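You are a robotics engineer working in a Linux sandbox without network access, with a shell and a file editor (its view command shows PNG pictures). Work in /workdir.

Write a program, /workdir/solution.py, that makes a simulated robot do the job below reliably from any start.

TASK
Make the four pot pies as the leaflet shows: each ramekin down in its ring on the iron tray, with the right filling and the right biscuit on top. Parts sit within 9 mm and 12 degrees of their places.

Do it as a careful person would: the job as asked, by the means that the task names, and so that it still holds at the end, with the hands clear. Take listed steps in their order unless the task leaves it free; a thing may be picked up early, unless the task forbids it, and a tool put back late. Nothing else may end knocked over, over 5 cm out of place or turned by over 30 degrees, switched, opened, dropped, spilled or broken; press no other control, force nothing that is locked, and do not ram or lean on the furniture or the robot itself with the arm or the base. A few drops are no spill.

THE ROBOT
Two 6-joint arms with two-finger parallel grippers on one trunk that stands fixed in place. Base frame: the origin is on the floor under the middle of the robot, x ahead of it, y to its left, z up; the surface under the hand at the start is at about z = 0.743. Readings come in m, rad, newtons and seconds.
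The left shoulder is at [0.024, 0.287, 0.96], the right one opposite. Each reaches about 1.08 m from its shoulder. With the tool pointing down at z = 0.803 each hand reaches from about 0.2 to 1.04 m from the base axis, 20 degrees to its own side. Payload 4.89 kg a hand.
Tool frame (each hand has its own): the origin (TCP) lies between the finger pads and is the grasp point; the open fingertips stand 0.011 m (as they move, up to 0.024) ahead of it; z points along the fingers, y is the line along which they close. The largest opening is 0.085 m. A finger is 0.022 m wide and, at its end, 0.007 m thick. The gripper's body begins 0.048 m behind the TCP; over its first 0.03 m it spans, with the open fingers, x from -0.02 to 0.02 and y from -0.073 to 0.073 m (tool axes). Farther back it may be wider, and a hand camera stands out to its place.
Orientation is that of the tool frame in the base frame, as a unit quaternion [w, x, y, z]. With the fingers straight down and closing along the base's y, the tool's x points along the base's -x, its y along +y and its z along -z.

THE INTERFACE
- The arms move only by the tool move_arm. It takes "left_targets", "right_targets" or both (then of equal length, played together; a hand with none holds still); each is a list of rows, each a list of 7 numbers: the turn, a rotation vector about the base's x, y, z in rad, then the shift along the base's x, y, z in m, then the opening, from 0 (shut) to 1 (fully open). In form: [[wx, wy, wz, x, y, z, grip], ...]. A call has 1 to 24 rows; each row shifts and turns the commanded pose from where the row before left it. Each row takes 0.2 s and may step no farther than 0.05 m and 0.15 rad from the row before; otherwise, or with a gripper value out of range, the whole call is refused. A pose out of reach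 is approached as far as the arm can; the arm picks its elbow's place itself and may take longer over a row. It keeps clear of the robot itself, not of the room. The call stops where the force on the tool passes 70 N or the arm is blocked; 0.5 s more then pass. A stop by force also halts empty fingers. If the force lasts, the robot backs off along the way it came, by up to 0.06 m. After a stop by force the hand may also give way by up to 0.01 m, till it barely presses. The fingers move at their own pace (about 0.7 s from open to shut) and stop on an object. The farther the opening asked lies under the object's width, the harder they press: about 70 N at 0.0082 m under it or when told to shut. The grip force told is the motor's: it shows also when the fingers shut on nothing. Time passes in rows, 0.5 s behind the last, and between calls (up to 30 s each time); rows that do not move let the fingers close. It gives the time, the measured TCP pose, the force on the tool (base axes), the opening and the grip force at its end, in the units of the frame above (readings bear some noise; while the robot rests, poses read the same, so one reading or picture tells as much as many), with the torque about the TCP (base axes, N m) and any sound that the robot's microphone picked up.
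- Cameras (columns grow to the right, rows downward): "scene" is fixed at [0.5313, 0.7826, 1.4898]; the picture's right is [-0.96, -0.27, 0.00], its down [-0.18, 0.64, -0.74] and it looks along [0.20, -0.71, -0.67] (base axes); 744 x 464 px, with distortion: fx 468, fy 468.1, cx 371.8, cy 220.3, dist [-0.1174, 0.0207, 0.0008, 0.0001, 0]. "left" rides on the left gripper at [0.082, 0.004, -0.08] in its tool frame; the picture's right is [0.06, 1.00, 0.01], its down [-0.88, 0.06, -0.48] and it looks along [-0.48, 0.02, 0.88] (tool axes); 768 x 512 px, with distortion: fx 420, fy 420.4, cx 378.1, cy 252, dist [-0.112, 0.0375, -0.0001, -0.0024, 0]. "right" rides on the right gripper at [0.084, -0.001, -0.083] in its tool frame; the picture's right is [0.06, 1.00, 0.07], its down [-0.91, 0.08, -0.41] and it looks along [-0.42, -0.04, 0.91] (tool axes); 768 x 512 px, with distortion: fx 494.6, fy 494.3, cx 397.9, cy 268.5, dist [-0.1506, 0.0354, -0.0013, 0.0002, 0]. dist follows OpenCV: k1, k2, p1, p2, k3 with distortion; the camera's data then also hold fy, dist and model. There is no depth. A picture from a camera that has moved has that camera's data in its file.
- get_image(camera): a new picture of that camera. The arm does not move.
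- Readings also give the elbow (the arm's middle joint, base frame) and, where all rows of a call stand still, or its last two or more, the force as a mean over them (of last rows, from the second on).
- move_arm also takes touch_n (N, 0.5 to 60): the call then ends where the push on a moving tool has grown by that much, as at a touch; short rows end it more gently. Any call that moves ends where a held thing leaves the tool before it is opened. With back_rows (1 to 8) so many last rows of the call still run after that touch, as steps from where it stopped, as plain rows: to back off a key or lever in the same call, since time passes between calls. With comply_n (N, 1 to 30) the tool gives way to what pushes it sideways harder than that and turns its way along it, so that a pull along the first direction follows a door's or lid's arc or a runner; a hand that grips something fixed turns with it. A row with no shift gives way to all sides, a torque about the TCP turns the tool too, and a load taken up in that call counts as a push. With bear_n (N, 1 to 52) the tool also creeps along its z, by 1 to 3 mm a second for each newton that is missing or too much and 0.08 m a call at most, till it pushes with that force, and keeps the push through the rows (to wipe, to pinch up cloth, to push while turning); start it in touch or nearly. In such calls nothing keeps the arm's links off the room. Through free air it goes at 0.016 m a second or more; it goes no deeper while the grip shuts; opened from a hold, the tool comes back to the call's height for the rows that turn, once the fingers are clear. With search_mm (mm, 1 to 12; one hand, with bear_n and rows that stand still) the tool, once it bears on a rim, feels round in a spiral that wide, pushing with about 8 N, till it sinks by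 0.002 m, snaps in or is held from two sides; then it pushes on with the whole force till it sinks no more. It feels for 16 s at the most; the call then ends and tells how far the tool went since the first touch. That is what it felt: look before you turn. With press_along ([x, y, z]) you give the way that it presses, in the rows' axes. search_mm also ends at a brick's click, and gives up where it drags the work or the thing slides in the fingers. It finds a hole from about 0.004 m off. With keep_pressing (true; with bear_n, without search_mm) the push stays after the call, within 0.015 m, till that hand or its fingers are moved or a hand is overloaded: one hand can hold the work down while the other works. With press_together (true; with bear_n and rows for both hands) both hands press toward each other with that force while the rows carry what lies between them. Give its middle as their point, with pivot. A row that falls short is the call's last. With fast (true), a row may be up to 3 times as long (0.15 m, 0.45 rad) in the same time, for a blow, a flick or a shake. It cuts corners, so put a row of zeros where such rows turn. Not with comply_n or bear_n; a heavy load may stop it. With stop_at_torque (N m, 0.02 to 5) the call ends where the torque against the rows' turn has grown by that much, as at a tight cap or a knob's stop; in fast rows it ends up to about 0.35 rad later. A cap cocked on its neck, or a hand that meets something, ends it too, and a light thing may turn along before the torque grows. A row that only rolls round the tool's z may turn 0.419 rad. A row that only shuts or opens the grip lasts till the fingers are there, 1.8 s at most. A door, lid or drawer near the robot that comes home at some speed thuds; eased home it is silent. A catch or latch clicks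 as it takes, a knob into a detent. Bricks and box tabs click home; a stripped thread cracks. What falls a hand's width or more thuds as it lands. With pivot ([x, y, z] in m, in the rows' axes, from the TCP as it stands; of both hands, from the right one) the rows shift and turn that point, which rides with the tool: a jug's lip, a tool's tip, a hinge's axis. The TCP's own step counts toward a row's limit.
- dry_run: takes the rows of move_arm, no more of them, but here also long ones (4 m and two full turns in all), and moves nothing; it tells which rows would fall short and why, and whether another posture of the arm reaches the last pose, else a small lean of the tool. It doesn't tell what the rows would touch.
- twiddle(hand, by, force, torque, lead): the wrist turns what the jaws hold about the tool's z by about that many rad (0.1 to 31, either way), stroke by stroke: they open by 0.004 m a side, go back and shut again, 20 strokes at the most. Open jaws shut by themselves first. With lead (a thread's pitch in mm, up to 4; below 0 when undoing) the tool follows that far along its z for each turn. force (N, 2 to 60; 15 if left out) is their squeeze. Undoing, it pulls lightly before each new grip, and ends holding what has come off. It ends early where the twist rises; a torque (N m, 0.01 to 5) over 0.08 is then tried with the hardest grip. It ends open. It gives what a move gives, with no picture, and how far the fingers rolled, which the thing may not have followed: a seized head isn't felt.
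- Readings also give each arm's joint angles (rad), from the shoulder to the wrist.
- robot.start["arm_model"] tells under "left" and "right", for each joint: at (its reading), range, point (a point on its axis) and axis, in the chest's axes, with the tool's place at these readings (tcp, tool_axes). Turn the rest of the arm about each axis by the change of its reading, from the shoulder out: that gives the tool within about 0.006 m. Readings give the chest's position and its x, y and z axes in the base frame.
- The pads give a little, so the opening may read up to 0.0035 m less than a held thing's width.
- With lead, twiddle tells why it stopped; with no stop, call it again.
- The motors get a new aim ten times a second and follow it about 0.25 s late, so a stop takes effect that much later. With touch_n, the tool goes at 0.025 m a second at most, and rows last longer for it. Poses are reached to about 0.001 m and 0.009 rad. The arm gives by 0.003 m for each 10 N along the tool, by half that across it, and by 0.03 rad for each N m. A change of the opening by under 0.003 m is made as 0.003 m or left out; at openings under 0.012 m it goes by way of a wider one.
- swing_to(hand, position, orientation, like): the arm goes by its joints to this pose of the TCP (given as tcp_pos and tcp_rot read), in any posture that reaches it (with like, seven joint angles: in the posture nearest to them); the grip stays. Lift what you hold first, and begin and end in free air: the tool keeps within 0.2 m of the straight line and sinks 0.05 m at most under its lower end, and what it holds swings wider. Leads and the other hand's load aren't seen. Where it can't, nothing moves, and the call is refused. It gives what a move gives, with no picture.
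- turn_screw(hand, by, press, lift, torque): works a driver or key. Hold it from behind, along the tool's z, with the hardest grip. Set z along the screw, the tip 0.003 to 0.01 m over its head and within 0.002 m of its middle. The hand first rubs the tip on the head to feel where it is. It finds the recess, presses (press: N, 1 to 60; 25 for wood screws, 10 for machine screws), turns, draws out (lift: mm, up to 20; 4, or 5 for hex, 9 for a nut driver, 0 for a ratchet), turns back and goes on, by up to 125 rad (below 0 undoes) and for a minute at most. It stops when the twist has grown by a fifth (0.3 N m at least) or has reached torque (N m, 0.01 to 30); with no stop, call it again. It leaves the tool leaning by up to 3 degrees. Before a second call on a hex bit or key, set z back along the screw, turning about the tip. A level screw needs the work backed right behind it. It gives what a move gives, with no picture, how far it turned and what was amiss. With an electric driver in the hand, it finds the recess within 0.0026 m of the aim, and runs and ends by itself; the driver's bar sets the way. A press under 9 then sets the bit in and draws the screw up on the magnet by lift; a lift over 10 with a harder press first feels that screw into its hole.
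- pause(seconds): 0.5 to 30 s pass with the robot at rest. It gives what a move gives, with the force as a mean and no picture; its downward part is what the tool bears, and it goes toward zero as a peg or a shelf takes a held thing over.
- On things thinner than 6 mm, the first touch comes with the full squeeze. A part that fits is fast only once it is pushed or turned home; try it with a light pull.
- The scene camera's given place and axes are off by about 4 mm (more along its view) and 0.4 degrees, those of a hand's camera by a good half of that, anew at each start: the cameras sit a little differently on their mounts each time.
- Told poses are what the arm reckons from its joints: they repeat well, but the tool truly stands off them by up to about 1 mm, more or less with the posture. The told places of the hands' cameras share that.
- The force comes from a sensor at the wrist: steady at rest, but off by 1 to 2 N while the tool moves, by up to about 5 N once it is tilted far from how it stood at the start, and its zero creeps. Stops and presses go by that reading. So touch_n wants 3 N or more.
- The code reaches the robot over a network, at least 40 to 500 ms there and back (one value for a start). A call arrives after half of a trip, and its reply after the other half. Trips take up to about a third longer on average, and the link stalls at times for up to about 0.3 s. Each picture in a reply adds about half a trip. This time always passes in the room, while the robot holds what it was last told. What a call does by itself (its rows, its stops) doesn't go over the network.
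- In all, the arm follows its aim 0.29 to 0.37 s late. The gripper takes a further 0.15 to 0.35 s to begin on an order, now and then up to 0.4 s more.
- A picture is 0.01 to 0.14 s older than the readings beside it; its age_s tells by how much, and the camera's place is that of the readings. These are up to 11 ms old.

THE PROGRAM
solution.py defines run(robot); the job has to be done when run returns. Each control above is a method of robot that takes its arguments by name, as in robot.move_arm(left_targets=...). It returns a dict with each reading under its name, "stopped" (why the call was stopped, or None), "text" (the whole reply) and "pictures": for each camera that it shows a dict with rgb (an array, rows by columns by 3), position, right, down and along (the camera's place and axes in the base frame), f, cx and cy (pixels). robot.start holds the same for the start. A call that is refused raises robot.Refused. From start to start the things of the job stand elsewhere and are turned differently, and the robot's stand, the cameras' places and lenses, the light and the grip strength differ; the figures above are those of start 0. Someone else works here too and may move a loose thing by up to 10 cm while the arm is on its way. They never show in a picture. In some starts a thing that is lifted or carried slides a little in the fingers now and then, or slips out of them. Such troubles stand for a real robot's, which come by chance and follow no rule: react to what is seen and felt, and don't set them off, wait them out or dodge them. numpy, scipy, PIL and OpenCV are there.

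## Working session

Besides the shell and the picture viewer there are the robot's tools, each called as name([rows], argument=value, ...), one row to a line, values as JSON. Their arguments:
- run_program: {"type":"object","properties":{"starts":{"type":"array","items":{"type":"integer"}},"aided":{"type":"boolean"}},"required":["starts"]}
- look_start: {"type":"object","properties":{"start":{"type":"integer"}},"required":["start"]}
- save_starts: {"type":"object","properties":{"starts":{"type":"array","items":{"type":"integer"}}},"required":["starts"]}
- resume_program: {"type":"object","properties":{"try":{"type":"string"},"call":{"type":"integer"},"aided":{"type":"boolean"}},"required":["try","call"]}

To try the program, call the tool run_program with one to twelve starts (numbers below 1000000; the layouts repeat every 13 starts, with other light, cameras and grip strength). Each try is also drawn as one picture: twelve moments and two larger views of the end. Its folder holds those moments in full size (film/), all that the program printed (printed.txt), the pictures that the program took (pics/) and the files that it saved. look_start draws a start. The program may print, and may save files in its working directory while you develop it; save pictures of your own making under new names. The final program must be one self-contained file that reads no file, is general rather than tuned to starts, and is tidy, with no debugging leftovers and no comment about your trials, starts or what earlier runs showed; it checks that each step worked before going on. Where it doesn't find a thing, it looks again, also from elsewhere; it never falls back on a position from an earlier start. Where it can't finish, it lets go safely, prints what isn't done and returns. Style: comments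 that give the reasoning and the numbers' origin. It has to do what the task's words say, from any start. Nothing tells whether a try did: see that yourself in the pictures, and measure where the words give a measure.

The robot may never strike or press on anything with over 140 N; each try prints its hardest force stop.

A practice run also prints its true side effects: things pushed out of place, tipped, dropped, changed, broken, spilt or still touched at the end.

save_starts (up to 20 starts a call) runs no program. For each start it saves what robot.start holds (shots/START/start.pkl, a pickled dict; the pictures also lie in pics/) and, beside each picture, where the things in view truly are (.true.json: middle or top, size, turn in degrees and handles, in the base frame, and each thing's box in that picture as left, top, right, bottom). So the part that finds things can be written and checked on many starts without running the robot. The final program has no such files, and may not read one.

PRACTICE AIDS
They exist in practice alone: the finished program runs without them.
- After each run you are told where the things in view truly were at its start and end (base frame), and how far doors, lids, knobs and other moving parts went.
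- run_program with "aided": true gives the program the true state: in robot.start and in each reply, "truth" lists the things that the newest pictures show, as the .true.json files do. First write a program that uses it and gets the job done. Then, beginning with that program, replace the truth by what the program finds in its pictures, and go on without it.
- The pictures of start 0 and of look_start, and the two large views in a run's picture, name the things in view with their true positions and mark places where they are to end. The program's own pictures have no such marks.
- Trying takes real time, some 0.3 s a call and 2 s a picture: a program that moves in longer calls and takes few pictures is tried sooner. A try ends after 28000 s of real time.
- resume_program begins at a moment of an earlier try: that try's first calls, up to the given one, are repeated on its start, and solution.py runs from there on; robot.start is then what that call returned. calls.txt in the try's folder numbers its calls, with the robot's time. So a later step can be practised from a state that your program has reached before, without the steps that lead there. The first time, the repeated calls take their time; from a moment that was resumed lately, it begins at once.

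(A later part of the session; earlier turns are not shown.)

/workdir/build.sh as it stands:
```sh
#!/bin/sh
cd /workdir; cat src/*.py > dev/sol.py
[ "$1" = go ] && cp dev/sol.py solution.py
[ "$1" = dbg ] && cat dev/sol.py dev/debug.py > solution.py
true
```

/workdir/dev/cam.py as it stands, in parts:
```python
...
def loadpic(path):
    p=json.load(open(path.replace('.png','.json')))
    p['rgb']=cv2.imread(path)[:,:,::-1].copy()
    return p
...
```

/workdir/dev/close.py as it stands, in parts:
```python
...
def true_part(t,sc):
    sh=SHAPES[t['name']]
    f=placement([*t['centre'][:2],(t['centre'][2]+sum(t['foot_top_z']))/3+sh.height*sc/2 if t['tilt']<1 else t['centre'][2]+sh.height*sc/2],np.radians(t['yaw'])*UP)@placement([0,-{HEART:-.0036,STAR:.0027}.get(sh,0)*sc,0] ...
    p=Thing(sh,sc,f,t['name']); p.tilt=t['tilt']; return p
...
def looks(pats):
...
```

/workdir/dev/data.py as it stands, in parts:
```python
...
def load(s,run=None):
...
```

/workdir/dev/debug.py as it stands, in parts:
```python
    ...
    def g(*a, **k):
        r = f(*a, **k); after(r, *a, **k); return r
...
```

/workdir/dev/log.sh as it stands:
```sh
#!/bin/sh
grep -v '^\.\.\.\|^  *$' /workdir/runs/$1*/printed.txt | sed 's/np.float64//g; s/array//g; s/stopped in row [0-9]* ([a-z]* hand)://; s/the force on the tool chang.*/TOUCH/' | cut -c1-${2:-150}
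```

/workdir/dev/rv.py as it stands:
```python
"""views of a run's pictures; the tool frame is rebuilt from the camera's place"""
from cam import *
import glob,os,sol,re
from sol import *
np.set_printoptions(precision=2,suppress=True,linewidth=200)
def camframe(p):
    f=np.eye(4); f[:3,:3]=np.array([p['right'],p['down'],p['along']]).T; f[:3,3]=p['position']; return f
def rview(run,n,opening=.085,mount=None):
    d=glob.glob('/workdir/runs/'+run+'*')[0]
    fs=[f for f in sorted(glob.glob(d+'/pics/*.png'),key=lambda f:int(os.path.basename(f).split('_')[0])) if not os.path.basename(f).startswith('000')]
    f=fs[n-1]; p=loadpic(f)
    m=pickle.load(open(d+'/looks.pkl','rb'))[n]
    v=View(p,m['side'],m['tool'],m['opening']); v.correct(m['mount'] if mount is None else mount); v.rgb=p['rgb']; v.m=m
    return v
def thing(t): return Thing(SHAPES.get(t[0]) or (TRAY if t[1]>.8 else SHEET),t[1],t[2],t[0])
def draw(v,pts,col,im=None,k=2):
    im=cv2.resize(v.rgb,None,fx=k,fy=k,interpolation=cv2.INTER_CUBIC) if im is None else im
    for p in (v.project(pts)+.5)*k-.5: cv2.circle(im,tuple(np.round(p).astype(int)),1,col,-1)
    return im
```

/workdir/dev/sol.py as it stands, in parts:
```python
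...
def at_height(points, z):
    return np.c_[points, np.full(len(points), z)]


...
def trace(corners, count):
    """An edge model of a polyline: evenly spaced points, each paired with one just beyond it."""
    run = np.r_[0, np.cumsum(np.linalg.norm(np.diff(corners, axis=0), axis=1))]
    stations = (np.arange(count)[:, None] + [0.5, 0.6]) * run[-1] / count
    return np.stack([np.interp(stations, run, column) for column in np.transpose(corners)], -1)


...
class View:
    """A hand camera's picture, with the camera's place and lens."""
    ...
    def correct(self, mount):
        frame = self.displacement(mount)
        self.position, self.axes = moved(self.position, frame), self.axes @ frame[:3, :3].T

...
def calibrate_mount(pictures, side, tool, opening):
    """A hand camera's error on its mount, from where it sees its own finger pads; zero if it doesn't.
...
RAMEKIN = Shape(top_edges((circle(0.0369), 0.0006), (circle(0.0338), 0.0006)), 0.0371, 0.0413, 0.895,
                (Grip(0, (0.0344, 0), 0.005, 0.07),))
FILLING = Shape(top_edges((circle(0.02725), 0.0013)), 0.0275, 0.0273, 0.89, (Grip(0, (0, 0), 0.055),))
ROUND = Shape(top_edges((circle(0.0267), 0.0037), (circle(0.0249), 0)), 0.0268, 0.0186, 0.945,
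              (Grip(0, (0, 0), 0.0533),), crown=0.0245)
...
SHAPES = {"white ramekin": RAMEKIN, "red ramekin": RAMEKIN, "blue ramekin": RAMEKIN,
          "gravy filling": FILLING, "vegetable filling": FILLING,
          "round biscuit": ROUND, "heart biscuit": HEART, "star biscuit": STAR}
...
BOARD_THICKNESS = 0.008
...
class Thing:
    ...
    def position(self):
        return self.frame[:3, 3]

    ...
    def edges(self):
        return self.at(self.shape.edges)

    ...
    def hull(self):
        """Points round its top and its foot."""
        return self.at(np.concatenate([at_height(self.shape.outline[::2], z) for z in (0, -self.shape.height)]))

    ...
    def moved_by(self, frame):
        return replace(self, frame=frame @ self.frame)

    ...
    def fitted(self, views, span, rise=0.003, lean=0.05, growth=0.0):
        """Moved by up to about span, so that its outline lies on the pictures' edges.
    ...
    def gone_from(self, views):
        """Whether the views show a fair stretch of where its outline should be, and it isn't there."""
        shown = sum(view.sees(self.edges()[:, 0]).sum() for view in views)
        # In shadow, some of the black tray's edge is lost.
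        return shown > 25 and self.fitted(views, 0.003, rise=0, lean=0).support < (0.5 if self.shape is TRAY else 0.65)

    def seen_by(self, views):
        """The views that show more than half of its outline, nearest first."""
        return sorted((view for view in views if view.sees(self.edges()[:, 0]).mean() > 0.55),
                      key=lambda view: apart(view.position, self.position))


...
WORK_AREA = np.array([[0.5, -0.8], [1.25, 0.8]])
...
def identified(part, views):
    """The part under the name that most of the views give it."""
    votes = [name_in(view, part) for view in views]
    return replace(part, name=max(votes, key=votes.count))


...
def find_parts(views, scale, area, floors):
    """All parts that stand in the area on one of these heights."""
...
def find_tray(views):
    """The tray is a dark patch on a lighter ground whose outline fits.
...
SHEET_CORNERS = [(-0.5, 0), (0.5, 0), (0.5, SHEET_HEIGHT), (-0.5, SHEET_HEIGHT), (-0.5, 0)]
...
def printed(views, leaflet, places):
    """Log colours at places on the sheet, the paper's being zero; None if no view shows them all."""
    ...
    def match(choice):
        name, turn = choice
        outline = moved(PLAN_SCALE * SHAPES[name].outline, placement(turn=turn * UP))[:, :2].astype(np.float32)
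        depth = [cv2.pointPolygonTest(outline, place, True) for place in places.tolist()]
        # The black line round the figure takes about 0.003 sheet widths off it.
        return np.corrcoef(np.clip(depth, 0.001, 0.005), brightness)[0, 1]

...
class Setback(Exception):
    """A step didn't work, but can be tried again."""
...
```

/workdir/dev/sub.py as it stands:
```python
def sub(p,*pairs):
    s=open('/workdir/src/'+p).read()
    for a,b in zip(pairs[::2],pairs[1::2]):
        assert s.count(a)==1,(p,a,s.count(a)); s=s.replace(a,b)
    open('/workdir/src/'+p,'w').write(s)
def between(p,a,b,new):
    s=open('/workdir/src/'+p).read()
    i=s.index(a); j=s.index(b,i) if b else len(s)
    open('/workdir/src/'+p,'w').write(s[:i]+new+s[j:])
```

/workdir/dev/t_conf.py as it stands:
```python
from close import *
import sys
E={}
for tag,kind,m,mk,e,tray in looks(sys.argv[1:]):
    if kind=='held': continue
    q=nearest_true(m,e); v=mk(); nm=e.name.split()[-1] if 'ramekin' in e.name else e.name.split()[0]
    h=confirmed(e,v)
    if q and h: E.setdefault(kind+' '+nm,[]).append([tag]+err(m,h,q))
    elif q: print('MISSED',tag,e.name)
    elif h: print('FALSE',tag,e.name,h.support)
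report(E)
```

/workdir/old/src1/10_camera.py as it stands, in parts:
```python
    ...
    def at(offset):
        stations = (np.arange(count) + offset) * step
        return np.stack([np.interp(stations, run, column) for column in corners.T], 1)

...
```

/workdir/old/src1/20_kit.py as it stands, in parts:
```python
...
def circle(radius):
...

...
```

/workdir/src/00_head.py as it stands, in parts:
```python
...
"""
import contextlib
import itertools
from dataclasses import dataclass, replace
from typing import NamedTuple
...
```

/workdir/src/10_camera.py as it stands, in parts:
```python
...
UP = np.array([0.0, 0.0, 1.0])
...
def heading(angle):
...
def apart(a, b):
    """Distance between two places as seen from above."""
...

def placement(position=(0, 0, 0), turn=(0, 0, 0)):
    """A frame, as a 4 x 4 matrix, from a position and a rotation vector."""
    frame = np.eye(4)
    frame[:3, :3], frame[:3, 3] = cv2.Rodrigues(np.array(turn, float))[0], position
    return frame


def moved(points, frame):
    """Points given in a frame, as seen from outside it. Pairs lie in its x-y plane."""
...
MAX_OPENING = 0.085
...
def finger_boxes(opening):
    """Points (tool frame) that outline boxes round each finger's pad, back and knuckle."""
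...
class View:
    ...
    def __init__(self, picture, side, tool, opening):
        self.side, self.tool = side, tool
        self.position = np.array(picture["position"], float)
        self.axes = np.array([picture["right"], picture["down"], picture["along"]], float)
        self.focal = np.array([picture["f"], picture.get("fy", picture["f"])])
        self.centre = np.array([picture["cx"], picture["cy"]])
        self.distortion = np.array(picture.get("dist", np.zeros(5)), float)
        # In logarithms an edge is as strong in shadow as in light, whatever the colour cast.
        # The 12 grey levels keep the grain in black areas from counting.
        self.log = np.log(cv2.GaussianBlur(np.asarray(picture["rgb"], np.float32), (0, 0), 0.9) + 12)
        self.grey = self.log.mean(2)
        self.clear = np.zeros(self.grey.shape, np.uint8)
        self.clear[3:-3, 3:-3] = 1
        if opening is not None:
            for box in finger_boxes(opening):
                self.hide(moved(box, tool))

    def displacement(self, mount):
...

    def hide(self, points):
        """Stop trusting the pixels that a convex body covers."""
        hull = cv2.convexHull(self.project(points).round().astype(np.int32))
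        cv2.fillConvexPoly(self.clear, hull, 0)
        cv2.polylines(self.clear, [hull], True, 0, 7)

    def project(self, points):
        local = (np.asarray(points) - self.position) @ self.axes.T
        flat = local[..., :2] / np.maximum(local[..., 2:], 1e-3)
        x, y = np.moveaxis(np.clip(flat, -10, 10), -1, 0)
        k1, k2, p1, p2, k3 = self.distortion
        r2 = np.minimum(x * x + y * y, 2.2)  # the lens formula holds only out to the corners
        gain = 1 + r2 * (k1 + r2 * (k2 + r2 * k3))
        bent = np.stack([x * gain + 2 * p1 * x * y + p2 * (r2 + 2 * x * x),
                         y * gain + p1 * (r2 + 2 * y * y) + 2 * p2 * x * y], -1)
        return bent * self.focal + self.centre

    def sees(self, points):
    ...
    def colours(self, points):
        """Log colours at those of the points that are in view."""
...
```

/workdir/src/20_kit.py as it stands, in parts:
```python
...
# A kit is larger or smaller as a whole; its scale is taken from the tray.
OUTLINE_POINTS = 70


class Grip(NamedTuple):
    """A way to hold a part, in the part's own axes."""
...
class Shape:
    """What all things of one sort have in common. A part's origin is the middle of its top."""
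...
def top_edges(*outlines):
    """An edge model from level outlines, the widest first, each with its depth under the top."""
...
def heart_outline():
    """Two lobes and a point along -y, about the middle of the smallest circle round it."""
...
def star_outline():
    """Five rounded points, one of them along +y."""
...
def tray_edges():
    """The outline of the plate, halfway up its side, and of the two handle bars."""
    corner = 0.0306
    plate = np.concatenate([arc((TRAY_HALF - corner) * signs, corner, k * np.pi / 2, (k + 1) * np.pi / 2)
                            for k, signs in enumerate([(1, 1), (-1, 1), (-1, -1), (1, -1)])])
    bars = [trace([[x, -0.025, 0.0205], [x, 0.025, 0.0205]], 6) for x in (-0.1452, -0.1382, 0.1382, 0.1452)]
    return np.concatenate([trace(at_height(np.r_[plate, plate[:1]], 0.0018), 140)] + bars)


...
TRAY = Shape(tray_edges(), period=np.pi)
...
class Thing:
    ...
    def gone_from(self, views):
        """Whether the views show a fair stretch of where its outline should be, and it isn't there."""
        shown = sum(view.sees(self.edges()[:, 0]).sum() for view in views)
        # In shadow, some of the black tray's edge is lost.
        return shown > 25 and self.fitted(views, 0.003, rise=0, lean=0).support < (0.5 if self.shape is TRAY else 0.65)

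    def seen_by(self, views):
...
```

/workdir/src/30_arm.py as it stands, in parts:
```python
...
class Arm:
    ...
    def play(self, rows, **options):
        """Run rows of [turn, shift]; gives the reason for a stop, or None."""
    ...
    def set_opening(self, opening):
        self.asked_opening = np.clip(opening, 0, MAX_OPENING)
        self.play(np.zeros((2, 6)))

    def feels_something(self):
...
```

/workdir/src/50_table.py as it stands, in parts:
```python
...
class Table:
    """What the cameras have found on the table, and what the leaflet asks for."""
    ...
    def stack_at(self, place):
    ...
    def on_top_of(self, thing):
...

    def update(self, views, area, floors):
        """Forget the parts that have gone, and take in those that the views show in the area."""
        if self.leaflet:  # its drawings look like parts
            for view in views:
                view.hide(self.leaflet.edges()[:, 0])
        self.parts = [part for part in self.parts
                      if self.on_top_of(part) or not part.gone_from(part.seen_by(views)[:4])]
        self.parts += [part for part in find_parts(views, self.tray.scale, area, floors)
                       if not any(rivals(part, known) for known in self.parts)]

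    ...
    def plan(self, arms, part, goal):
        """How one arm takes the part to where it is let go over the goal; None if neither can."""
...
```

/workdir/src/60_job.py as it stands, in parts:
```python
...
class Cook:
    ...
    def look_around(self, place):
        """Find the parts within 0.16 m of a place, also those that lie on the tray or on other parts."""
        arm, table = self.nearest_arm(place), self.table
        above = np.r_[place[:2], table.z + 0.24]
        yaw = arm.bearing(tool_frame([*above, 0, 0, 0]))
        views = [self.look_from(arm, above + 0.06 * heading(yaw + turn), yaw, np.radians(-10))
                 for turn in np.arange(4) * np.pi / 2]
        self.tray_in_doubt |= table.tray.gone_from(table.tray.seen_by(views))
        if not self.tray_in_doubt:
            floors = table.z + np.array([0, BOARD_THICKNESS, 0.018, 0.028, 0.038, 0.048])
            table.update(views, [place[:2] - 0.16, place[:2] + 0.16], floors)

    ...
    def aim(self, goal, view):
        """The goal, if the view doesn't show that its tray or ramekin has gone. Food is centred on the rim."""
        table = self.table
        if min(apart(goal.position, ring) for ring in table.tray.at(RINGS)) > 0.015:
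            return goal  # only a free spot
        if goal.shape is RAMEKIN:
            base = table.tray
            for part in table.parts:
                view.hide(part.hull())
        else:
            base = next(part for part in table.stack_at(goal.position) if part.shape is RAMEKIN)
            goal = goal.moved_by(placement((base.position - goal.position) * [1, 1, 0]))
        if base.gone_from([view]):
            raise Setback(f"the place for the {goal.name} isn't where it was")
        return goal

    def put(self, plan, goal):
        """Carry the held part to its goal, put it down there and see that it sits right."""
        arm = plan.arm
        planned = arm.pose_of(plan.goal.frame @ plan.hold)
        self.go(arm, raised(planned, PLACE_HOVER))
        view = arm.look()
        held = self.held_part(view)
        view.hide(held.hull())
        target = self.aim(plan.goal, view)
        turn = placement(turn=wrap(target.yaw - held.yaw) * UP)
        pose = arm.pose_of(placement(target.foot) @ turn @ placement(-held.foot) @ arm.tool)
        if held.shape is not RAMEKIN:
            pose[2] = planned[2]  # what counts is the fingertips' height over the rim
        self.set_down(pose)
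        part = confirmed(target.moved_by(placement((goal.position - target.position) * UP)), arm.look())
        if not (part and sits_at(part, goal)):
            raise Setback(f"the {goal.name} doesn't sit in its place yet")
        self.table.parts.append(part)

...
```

```bash
cd /workdir/dev; python t_around.py keep 020_start47; python - <<'E'
from sub import *
between('50_table.py','    def update(self','''        self.parts += [part for part in find_parts''','''    def has_gone(self, part, views):
        near = part.seen_by(views)[:4]
        if self.on_top_of(part) or not part.gone_from(near):
            return False
        # A ramekin's rim may hide some of its filling's outline, but not its colours.
        return part.shape is not FILLING or identified(part, near).name != part.name

    def update(self, views, area, floors):
        """Forget the parts that have gone from the area, and take in those that the views show there."""
        if self.leaflet:  # its drawings look like parts
            for view in views:
                view.hide(self.leaflet.edges()[:, 0])
        self.parts = [part for part in self.parts if not (within(part.position, area) and self.has_gone(part, views))]
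''')
sub('10_camera.py','''def placement(''','''def within(place, area):
    return all(area[0] <= place[:2]) and all(place[:2] <= area[1])


def placement(''')
sub('30_arm.py','''        self.asked_opening = np.clip(opening, 0, MAX_OPENING)
        self.play(np.zeros((2, 6)))
''','''        """The fingers may begin 1.1 s late, and their force means nothing until they are at rest."""
        self.asked_opening = np.clip(opening, 0, MAX_OPENING)
        self.play(np.zeros((7, 6)))
''')
E
../build.sh; cat > x4.py <<'E'
from close import *
rng=np.random.default_rng(0); P=[];N=[]
def m1(b,v): return b.fitted([v],.003,rise=0,lean=0).support
def m2(b,v):
    e=b.shape.edges[:140]; out=np.cross(e[:,1]-e[:,0],UP); out/=np.linalg.norm(out,axis=1,keepdims=True)
    i,o=b.at(e[:,0]-.005*out),b.at(e[:,0]+.005*out); s=v.sees(i)&v.sees(o)
    return ((v.colours(o[s])-v.colours(i[s])).max(1)>.3).mean() if s.sum()>15 else np.nan
for tag,kind,m,mk,e,tray in looks(['010','017','019','020']):
    if kind!='held' or e.shape is not RAMEKIN or 'held' not in m: continue
    v=mk(); v.hide(e.hull())
    for p in m['parts']: v.hide(thing(p).hull())
    for k in range(4):
        b=tray.moved_by(placement(heading(rng.uniform(0,7))*rng.uniform(.012,.08))) if k else tray
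        n=v.sees(b.edges()[:,0]).sum()
        if n>25: (N if k else P).append([m1(b,v),m2(b,v)])
print(len(P),len(N)); print(np.nanpercentile(P,[0,2,10,50],axis=0).T); print(np.nanpercentile(N,[50,75,90,100],axis=0).T)
E
python x4.py & for r in 017 019 020_start4 020_start5; do python t_around.py keep $r > /tmp/ar_$r.txt & done; wait; cat /tmp/ar_*.txt; nproc
```

```text
020 47 48 12 4 | 020 47 67 11 2 FORGOT gravy filling | 020 47 114 12 4 | 
67 180
[[0.47 0.52 0.62 0.82]
 [0.85 0.89 0.92 0.97]]
[[0.37 0.48 0.56 0.93]
 [0.12 0.25 0.55 0.91]]
017 35 59 12 0 | 017 35 87 12 4 | 
017 36 44 12 0 | 017 36 50 12 0 | 017 36 94 12 4 | 
017 37 82 12 4 | 
019 39 59 12 1 | 019 39 75 12 4 | 
019 43 35 12 4 | 019 43 75 12 4 | 
020 40 70 12 4 | 
020 41 35 12 4 | 020 41 55 12 0 | 020 41 80 12 4 | 
020 42 50 12 0 | 020 42 75 12 4 | 
020 44 70 12 4 | 
020 45 70 12 4 | 
020 46 44 12 0 | 020 46 75 12 4 | 
020 47 48 12 4 | 020 47 67 12 2 | 020 47 114 12 4 | 
020 51 42 12 2 | 020 51 46 12 4 | 020 51 85 12 4 | 
2
```

```bash
cd /workdir/dev; python - <<'E'
from sub import *
sub('00_head.py','import contextlib\n','import contextlib\nimport copy\n')
between('10_camera.py','    def hide(self','    def project','''    def hide(self, bodies):
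        """Stop trusting the pixels that these convex bodies cover, each given by its points."""
        self.clear = self.clear.copy()
        for points in bodies:
            hull = cv2.convexHull(self.project(points).round().astype(np.int32))
            cv2.fillConvexPoly(self.clear, hull, 0)
            cv2.polylines(self.clear, [hull], True, 0, 7)

    def without(self, *bodies):
        view = copy.copy(self)
        view.hide(bodies)
        return view

''')
sub('10_camera.py','''            for box in finger_boxes(opening):
                self.hide(moved(box, tool))
''','''            self.hide(moved(finger_boxes(opening), tool))
''')
sub('20_kit.py','''        # In shadow, some of the black tray's edge is lost.
        return shown > 25 and self.fitted(views, 0.003, rise=0, lean=0).support < (0.5 if self.shape is TRAY else 0.65)
''','''        return shown > 25 and self.fitted(views, 0.003, rise=0, lean=0).support < 0.65
''')
sub('50_table.py','''            for view in views:
                view.hide(self.leaflet.edges()[:, 0])
''','''            views = [view.without(self.leaflet.at(SHEET_CORNERS)) for view in views]
''','''    def has_gone(self''','''    def tray_has_gone(self, views):
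        """Where the tray stands, 0.85 or more of its outline is clearly darker inside than outside."""
        points, beyond = np.moveaxis(TRAY.edges[:PLATE_POINTS], 1, 0)
        outwards = np.cross(beyond - points, UP) / np.linalg.norm(beyond - points, axis=1, keepdims=True)
        inside, outside = self.tray.at([points - 0.005 * outwards, points + 0.005 * outwards])
        darker = []
        for view in views:
            view = view.without(*(part.hull() for part in self.parts))
            if (seen := view.sees(inside) & view.sees(outside)).any():
                darker += list((view.colours(outside[seen]) - view.colours(inside[seen])).max(1) > 0.3)
        return len(darker) > 15 * len(views) and np.mean(darker) < 0.6

    def has_gone(self''')
sub('20_kit.py','OUTLINE_POINTS = 70\n','OUTLINE_POINTS, PLATE_POINTS = 70, 140  # on the outline of a part, and of the tray\n','0.0018), 140)]','0.0018), PLATE_POINTS)]')
sub('60_job.py','table.tray.gone_from(table.tray.seen_by(views))','table.tray_has_gone(views)',
'''        view.hide(held.hull())
        target = self.aim(plan.goal, view)
''','''        target = self.aim(plan.goal, view.without(held.hull()))
''')
between('60_job.py','''        if goal.shape is RAMEKIN:
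            base = table.tray''','''    def put(self''','''        if goal.shape is RAMEKIN:
            gone = table.tray_has_gone([view])
        else:
            ramekin = next(part for part in table.stack_at(goal.position) if part.shape is RAMEKIN)
            gone = ramekin.gone_from([view])
            goal = goal.moved_by(placement((ramekin.position - goal.position) * [1, 1, 0]))
        if gone:
            raise Setback(f"the place for the {goal.name} isn't where it was")
        return goal

''')
E
../build.sh; cat > x4.py <<'E'
from close import *
import sys
rng=np.random.default_rng(0); R={}
def shifted(b,k): return b.moved_by(placement(heading(rng.uniform(0,7))*rng.uniform(.03,.1))) if k else b
for d in sorted(x for p in sys.argv[1:] for x in glob.glob('/workdir/runs/'+p+'*')):
    run=os.path.basename(d)
    for n in [int(g[1]) for l in open(d+'/printed.txt') if (g:=re.match(r'around (\d+)',l))][:5]:
        V=[rview(run,k) for k in range(n-3,n+1)]; m=V[0].m; T=Table(); T.parts=[thing(p) for p in m['parts']]
        for k in range(3):
            T.tray=shifted(thing(m['tray']),k); R.setdefault(('around',k>0,apart(T.tray.position,V[0].position)<.2),[]).append(T.tray_has_gone(V))
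for tag,kind,m,mk,e,tray in looks(sys.argv[1:]):
    if kind!='held' or 'goal' not in m: continue
    v=mk().without(e.hull()); T=Table(); T.parts=[thing(p) for p in m['parts']]
    for k in range(3):
        T.tray=shifted(tray,k)
        if e.shape is RAMEKIN: R.setdefault(('aim',k>0),[]).append(T.tray_has_gone([v]))
        else:
            b=shifted(min((p for p in T.parts if p.shape is RAMEKIN),key=lambda p:apart(p.position,e.position)),k)
            R.setdefault(('rim',k>0),[]).append(b.gone_from([v]))
            if not k: R.setdefault('sup',[]).append(b.fitted([v],.003,rise=0,lean=0).support)
print(np.sort(R.pop('sup'))[:5]); print({k:(int(sum(v)),len(v)) for k,v in R.items()})
E
python x4.py 010 017 019 & python x4.py 020; wait; python t_ov.py 020/51:75 020/40:57 020/41:50
```

```text
[0.   0.76 0.84 0.87 0.87]
{('around', False, True): (0, 12), ('around', True, True): (20, 20), ('around', True, False): (15, 16), ('around', False, False): (0, 6), ('aim', False): (0, 32), ('aim', True): (58, 64), ('rim', False): (0, 64), ('rim', True): (92, 128)}
[0.   0.87 0.91 0.91 0.91]
{('around', False, False): (0, 6), ('around', True, False): (9, 13), ('around', False, True): (0, 12), ('around', True, True): (23, 23), ('aim', False): (0, 44), ('aim', True): (72, 88), ('rim', False): (0, 80), ('rim', True): (116, 160)}
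```

View /workdir/view/a.png

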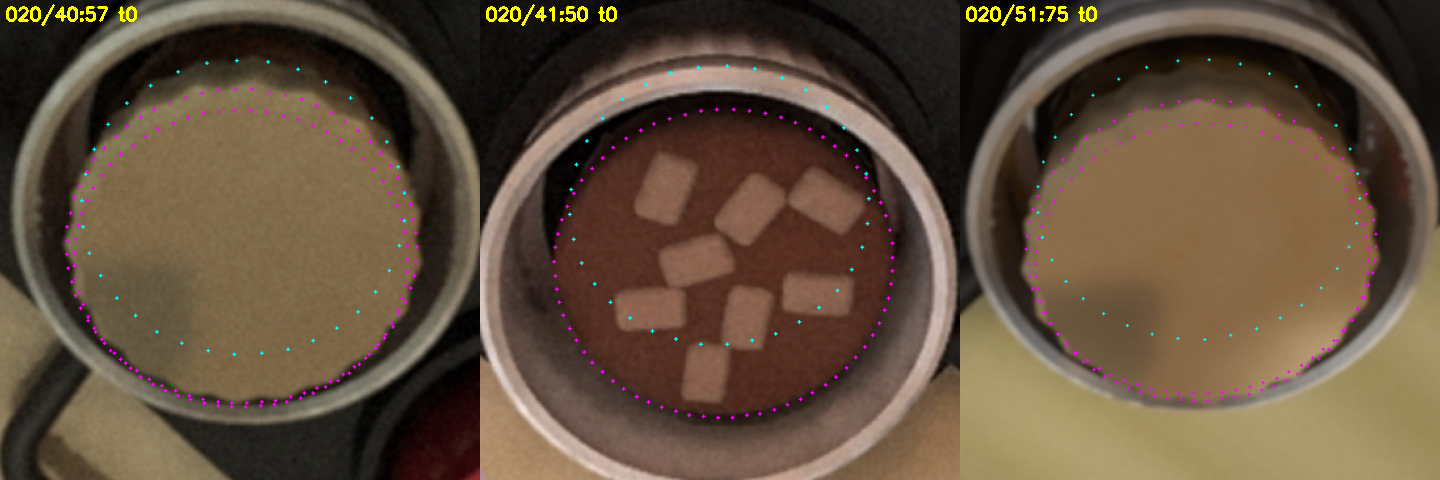

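```bash
cd /workdir/dev; cat > t_survey.py <<'E'
from close import *
import sys
def survey(d):
    L=pickle.load(open(d+'/looks.pkl','rb'))
    fs=[f for f in sorted(glob.glob(d+'/pics/*.png'),key=lambda f:int(os.path.basename(f).split('_')[0])) if not os.path.basename(f).startswith('000')]
    P=[loadpic(f) for f in fs[:28]]; V=[View(p,L[n+1]['side'],L[n+1]['tool'],L[n+1]['opening']) for n,p in enumerate(P)]
    c='/tmp/sv_'+os.path.basename(d)
    if not os.path.exists(c):
        mo={V[i].side:calibrate_mount(P[i:i+14],V[i].side,V[i].tool,L[i+1]['opening']) for i in (0,14)}
        W=[v.without() for v in V]
        for v in W: v.correct(mo[v.side])
        pickle.dump((mo,*(lambda t,m:((t.name,t.scale,t.frame),m,t.support))(*find_tray(W))),open(c,'wb'))
    mo,t,m2,sup=pickle.load(open(c,'rb'))
    for v,p in zip(V,P): v.correct(mo[v.side]); v.correct(m2[v.side]); v.rgb=p['rgb']
    T={(t_['name'],tuple(np.round(t_['centre'],2))):t_ for n in range(1,29) for t_ in L[n]['truth'] or []}
    tray=thing(t); tray.support=sup
    return V,tray,list(T.values()),L
if __name__=='__main__':
  S={};F=[]
  for d in sorted(x for p in sys.argv[1:] for x in glob.glob('/workdir/runs/'+p+'*')):
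    V,tray,T,L=survey(d); z=tray.position[2]; S.setdefault('tray',[]).append(tray.support)
    Q=[true_part(t,tray.scale) for t in T if t['name'] in SHAPES]; leaf=[t['centre'] for t in T if 'leaflet' in t['name']][0]
    P=find_parts(V,tray.scale,WORK_AREA,[z,z+BOARD_THICKNESS]); same=lambda p,q:p.name==q.name and apart(p.position,q.position)<.008
    for q in Q: S.setdefault(q.name,[]).append(max([p.support for p in P if same(p,q)],default=0))
    F+=[(d[-2:],p.name,round(p.support,2),p.position.round(2)) for p in P if not any(same(p,q) for q in Q)]
  print('; '.join('%s %s'%(k.split()[0],np.sort(S[k])[:3]) for k in sorted(S))); print('false',F)
E
time (python t_survey.py 010 011 017 019 & python t_survey.py 020 009; wait)
```

```text
Traceback (most recent call last):
  File "/workdir/dev/t_survey.py", line 22, in <module>
    Q=[true_part(t,tray.scale) for t in T if t['name'] in SHAPES]; leaf=[t['centre'] for t in T if 'leaflet' in t['name']][0]
                                                                        ~~~~~~~~~~~~~~~~~~~~~~~~~~~~~~~~~~~~~~~~~~~~~~~~~~^^^
IndexError: list index out of range
Traceback (most recent call last):
  File "/workdir/dev/t_survey.py", line 22, in <module>
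    Q=[true_part(t,tray.scale) for t in T if t['name'] in SHAPES]; leaf=[t['centre'] for t in T if 'leaflet' in t['name']][0]
                                                                        ~~~~~~~~~~~~~~~~~~~~~~~~~~~~~~~~~~~~~~~~~~~~~~~~~~^^^
IndexError: list index out of range

real	2m14.764s
user	2m48.369s
sys	0m1.718s
```

```bash
cd /workdir/dev; sed -i "s/; leaf=\[t\['centre'\].*//" t_survey.py; time (python t_survey.py 010 011 017 019 & python t_survey.py 020 009; wait)
```

```text
blue [0.87 0.89 0.92]; gravy [0.84 0.89 0.9 ]; heart [1. 1. 1.]; red [0.88 0.9  0.92]; round [0.81 0.82 0.82]; star [0.99 0.99 0.99]; tray [0.88 0.88 0.88]; vegetable [0.95 0.98 0.98]; white [0.95 0.95 0.96]
false []
blue [0.87 0.88 0.92]; gravy [0.88 0.91 0.92]; heart [0.98 1.   1.  ]; red [0.9 0.9 0.9]; round [0.8  0.8  0.81]; star [0.98 0.99 0.99]; tray [0.86 0.86 0.87]; vegetable [0.98 0.98 0.98]; white [0.94 0.95 0.96]
false []
real	3m10.266s
user	5m39.712s
sys	0m1.887s
```

```bash
cd /workdir/dev; cat >> rv.py <<'E'
if os.environ.get('RND'):
    k=int(os.environ['RND']); ROUND.edges=np.r_[ROUND.edges[:70],ROUND.edges[70::k]] if k else ROUND.edges[:70]
E
sed -i "s/    if kind=='held': continue/    if kind=='held' or os.environ.get('RND') and e.shape is not ROUND: continue/" t_conf.py
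for k in 0 3 1; do echo RND $k; RND=$k python t_conf.py 010 011 017 019 020; done; (RND=0 python t_survey.py 020 017 019 > /tmp/a.txt & RND=3 python t_survey.py 020 017 019 > /tmp/b.txt; wait); cat /tmp/a.txt /tmp/b.txt
```

```text
RND 0
pick round       n 37 [ 0.9 -0.1 -0.7  0.7] sd [1.1 0.4 0.6 0.6] max [5.6 0.9 2.2 2.9] 020/46:60 sup [0.93 0.96 0.98] 020/46:60
placed round     n 36 [0.1 0.  0.2 0.6] sd [0.7 0.5 0.6 0.3] max [1.7 1.6 1.2 1.5] 020/46:62 sup [0.93 0.97 1.  ] 017/37:70
RND 3
pick round       n 37 [ 0.6 -0.1 -0.7  1.2] sd [0.7 0.4 0.6 0.7] max [2.2 0.9 2.4 4.6] 020/46:60 sup [0.92 0.94 0.96] 017/37:63
placed round     n 36 [0.1 0.  0.2 1.3] sd [0.7 0.5 0.6 1.1] max [1.4 1.6 1.2 6.5] 019/43:62 sup [0.89 0.91 0.96] 020/51:75
RND 1
pick round       n 37 [ 0.5 -0.1 -0.7  1.2] sd [0.7 0.4 0.6 0.9] max [2.2 1.  2.4 5.7] 020/46:60 sup [0.9  0.91 0.96] 017/37:63
placed round     n 36 [ 0.1 -0.   0.2  1.8] sd [0.7 0.5 0.6 1.4] max [1.3 1.6 1.2 7.3] 019/43:62 sup [0.79 0.88 0.91] 020/51:75
blue [0.87 0.89 0.92]; gravy [0.84 0.89 0.9 ]; heart [1. 1. 1.]; red [0.88 0.9  0.9 ]; round [0.9  0.92 0.93]; star [0.99 0.99 0.99]; tray [0.87 0.87 0.88]; vegetable [0.98 0.98 0.98]; white [0.95 0.95 0.96]
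false []
blue [0.87 0.89 0.92]; gravy [0.84 0.89 0.9 ]; heart [1. 1. 1.]; red [0.88 0.9  0.9 ]; round [0.87 0.87 0.87]; star [0.99 0.99 0.99]; tray [0.87 0.87 0.88]; vegetable [0.98 0.98 0.98]; white [0.95 0.95 0.96]
false []
```

```bash
cd /workdir/dev; python - <<'E'
from sub import *
between('20_kit.py','def top_edges','def heart_outline','''def top_edges(outline, depth=0.0):
    """An edge model of a level outline that lies so far under a part's top."""
    return trace(at_height(outline, -depth), OUTLINE_POINTS)


''')
between('20_kit.py','RAMEKIN = Shape','SHAPES = {','''RAMEKIN = Shape(np.r_[top_edges(circle(0.0369), 0.0006), top_edges(circle(0.0338), 0.0006)],
                radius=0.0371, height=0.0413, taper=0.895, grips=(Grip(0, (0.0344, 0), 0.005, 0.07),))
FILLING = Shape(top_edges(circle(0.02725), 0.0013),
                radius=0.0275, height=0.0273, taper=0.89, grips=(Grip(0, (0, 0), 0.055),))
# The upper edge of the round biscuit's bevel fades in some light, so it counts only a third.
ROUND = Shape(np.r_[top_edges(circle(0.0267), 0.0037), top_edges(circle(0.0249))[::3]],
              radius=0.0268, height=0.0186, taper=0.945, grips=(Grip(0, (0, 0), 0.0533),), crown=0.0245)
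# Each of these grips has one pad on a straight side or on two points, so the biscuit can't swivel.
HEART = Shape(top_edges(heart_outline()), radius=0.0285, height=0.0186, taper=0.99, period=2 * np.pi,
              grips=(Grip(-0.705, (-0.005, 0.0014), 0.0473), Grip(0.705, (0.005, 0.0014), 0.0473),
                     Grip(np.pi / 2, (0, -0.0036), 0.0505)))
STAR = Shape(top_edges(star_outline()), radius=0.028, height=0.0186, taper=0.99, period=0.4 * np.pi,
             grips=(Grip(np.pi / 2, (0, 0.003), 0.049),))
''')
E
../build.sh dbg; ./log.sh 020_start41 | grep -B3 'left the tool' | head -4; time python replay.py 020_start44 2>&1 | grep -v '^ *$' | tail -4 | cut -c1-160
```

```text
t 314 call 161 plan vegetable filling [ 881.3 -375.2  765.7] ('right', (0.02), ([-45.,   0.,   0.]), ([-40.7]))
   conf 51 [ 1.1 -0.2  0.2] yaw -0.0 sl 0.5 sup 1.00 
   grip 2.8/2.2/F1.0 3.5/2.7/F1.1 4.2/3.1/F1.9 4.9/3.1/F3.7 idle 0.1
   follow [-0.   0.3  0.7] [ 0.2  0.1 -0.1] [ 0.2  0.2 -0.6]  the held thing left the tool;
   conf 66 [-0.1 -1.   1.2] yaw 0.6 sl 0.2 sup 0.96 
around 70 [767.8  71.6] 12 []
The four pies are made.
cpu 41.305493865
real	0m41.460s
user	0m40.455s
sys	0m1.013s
```

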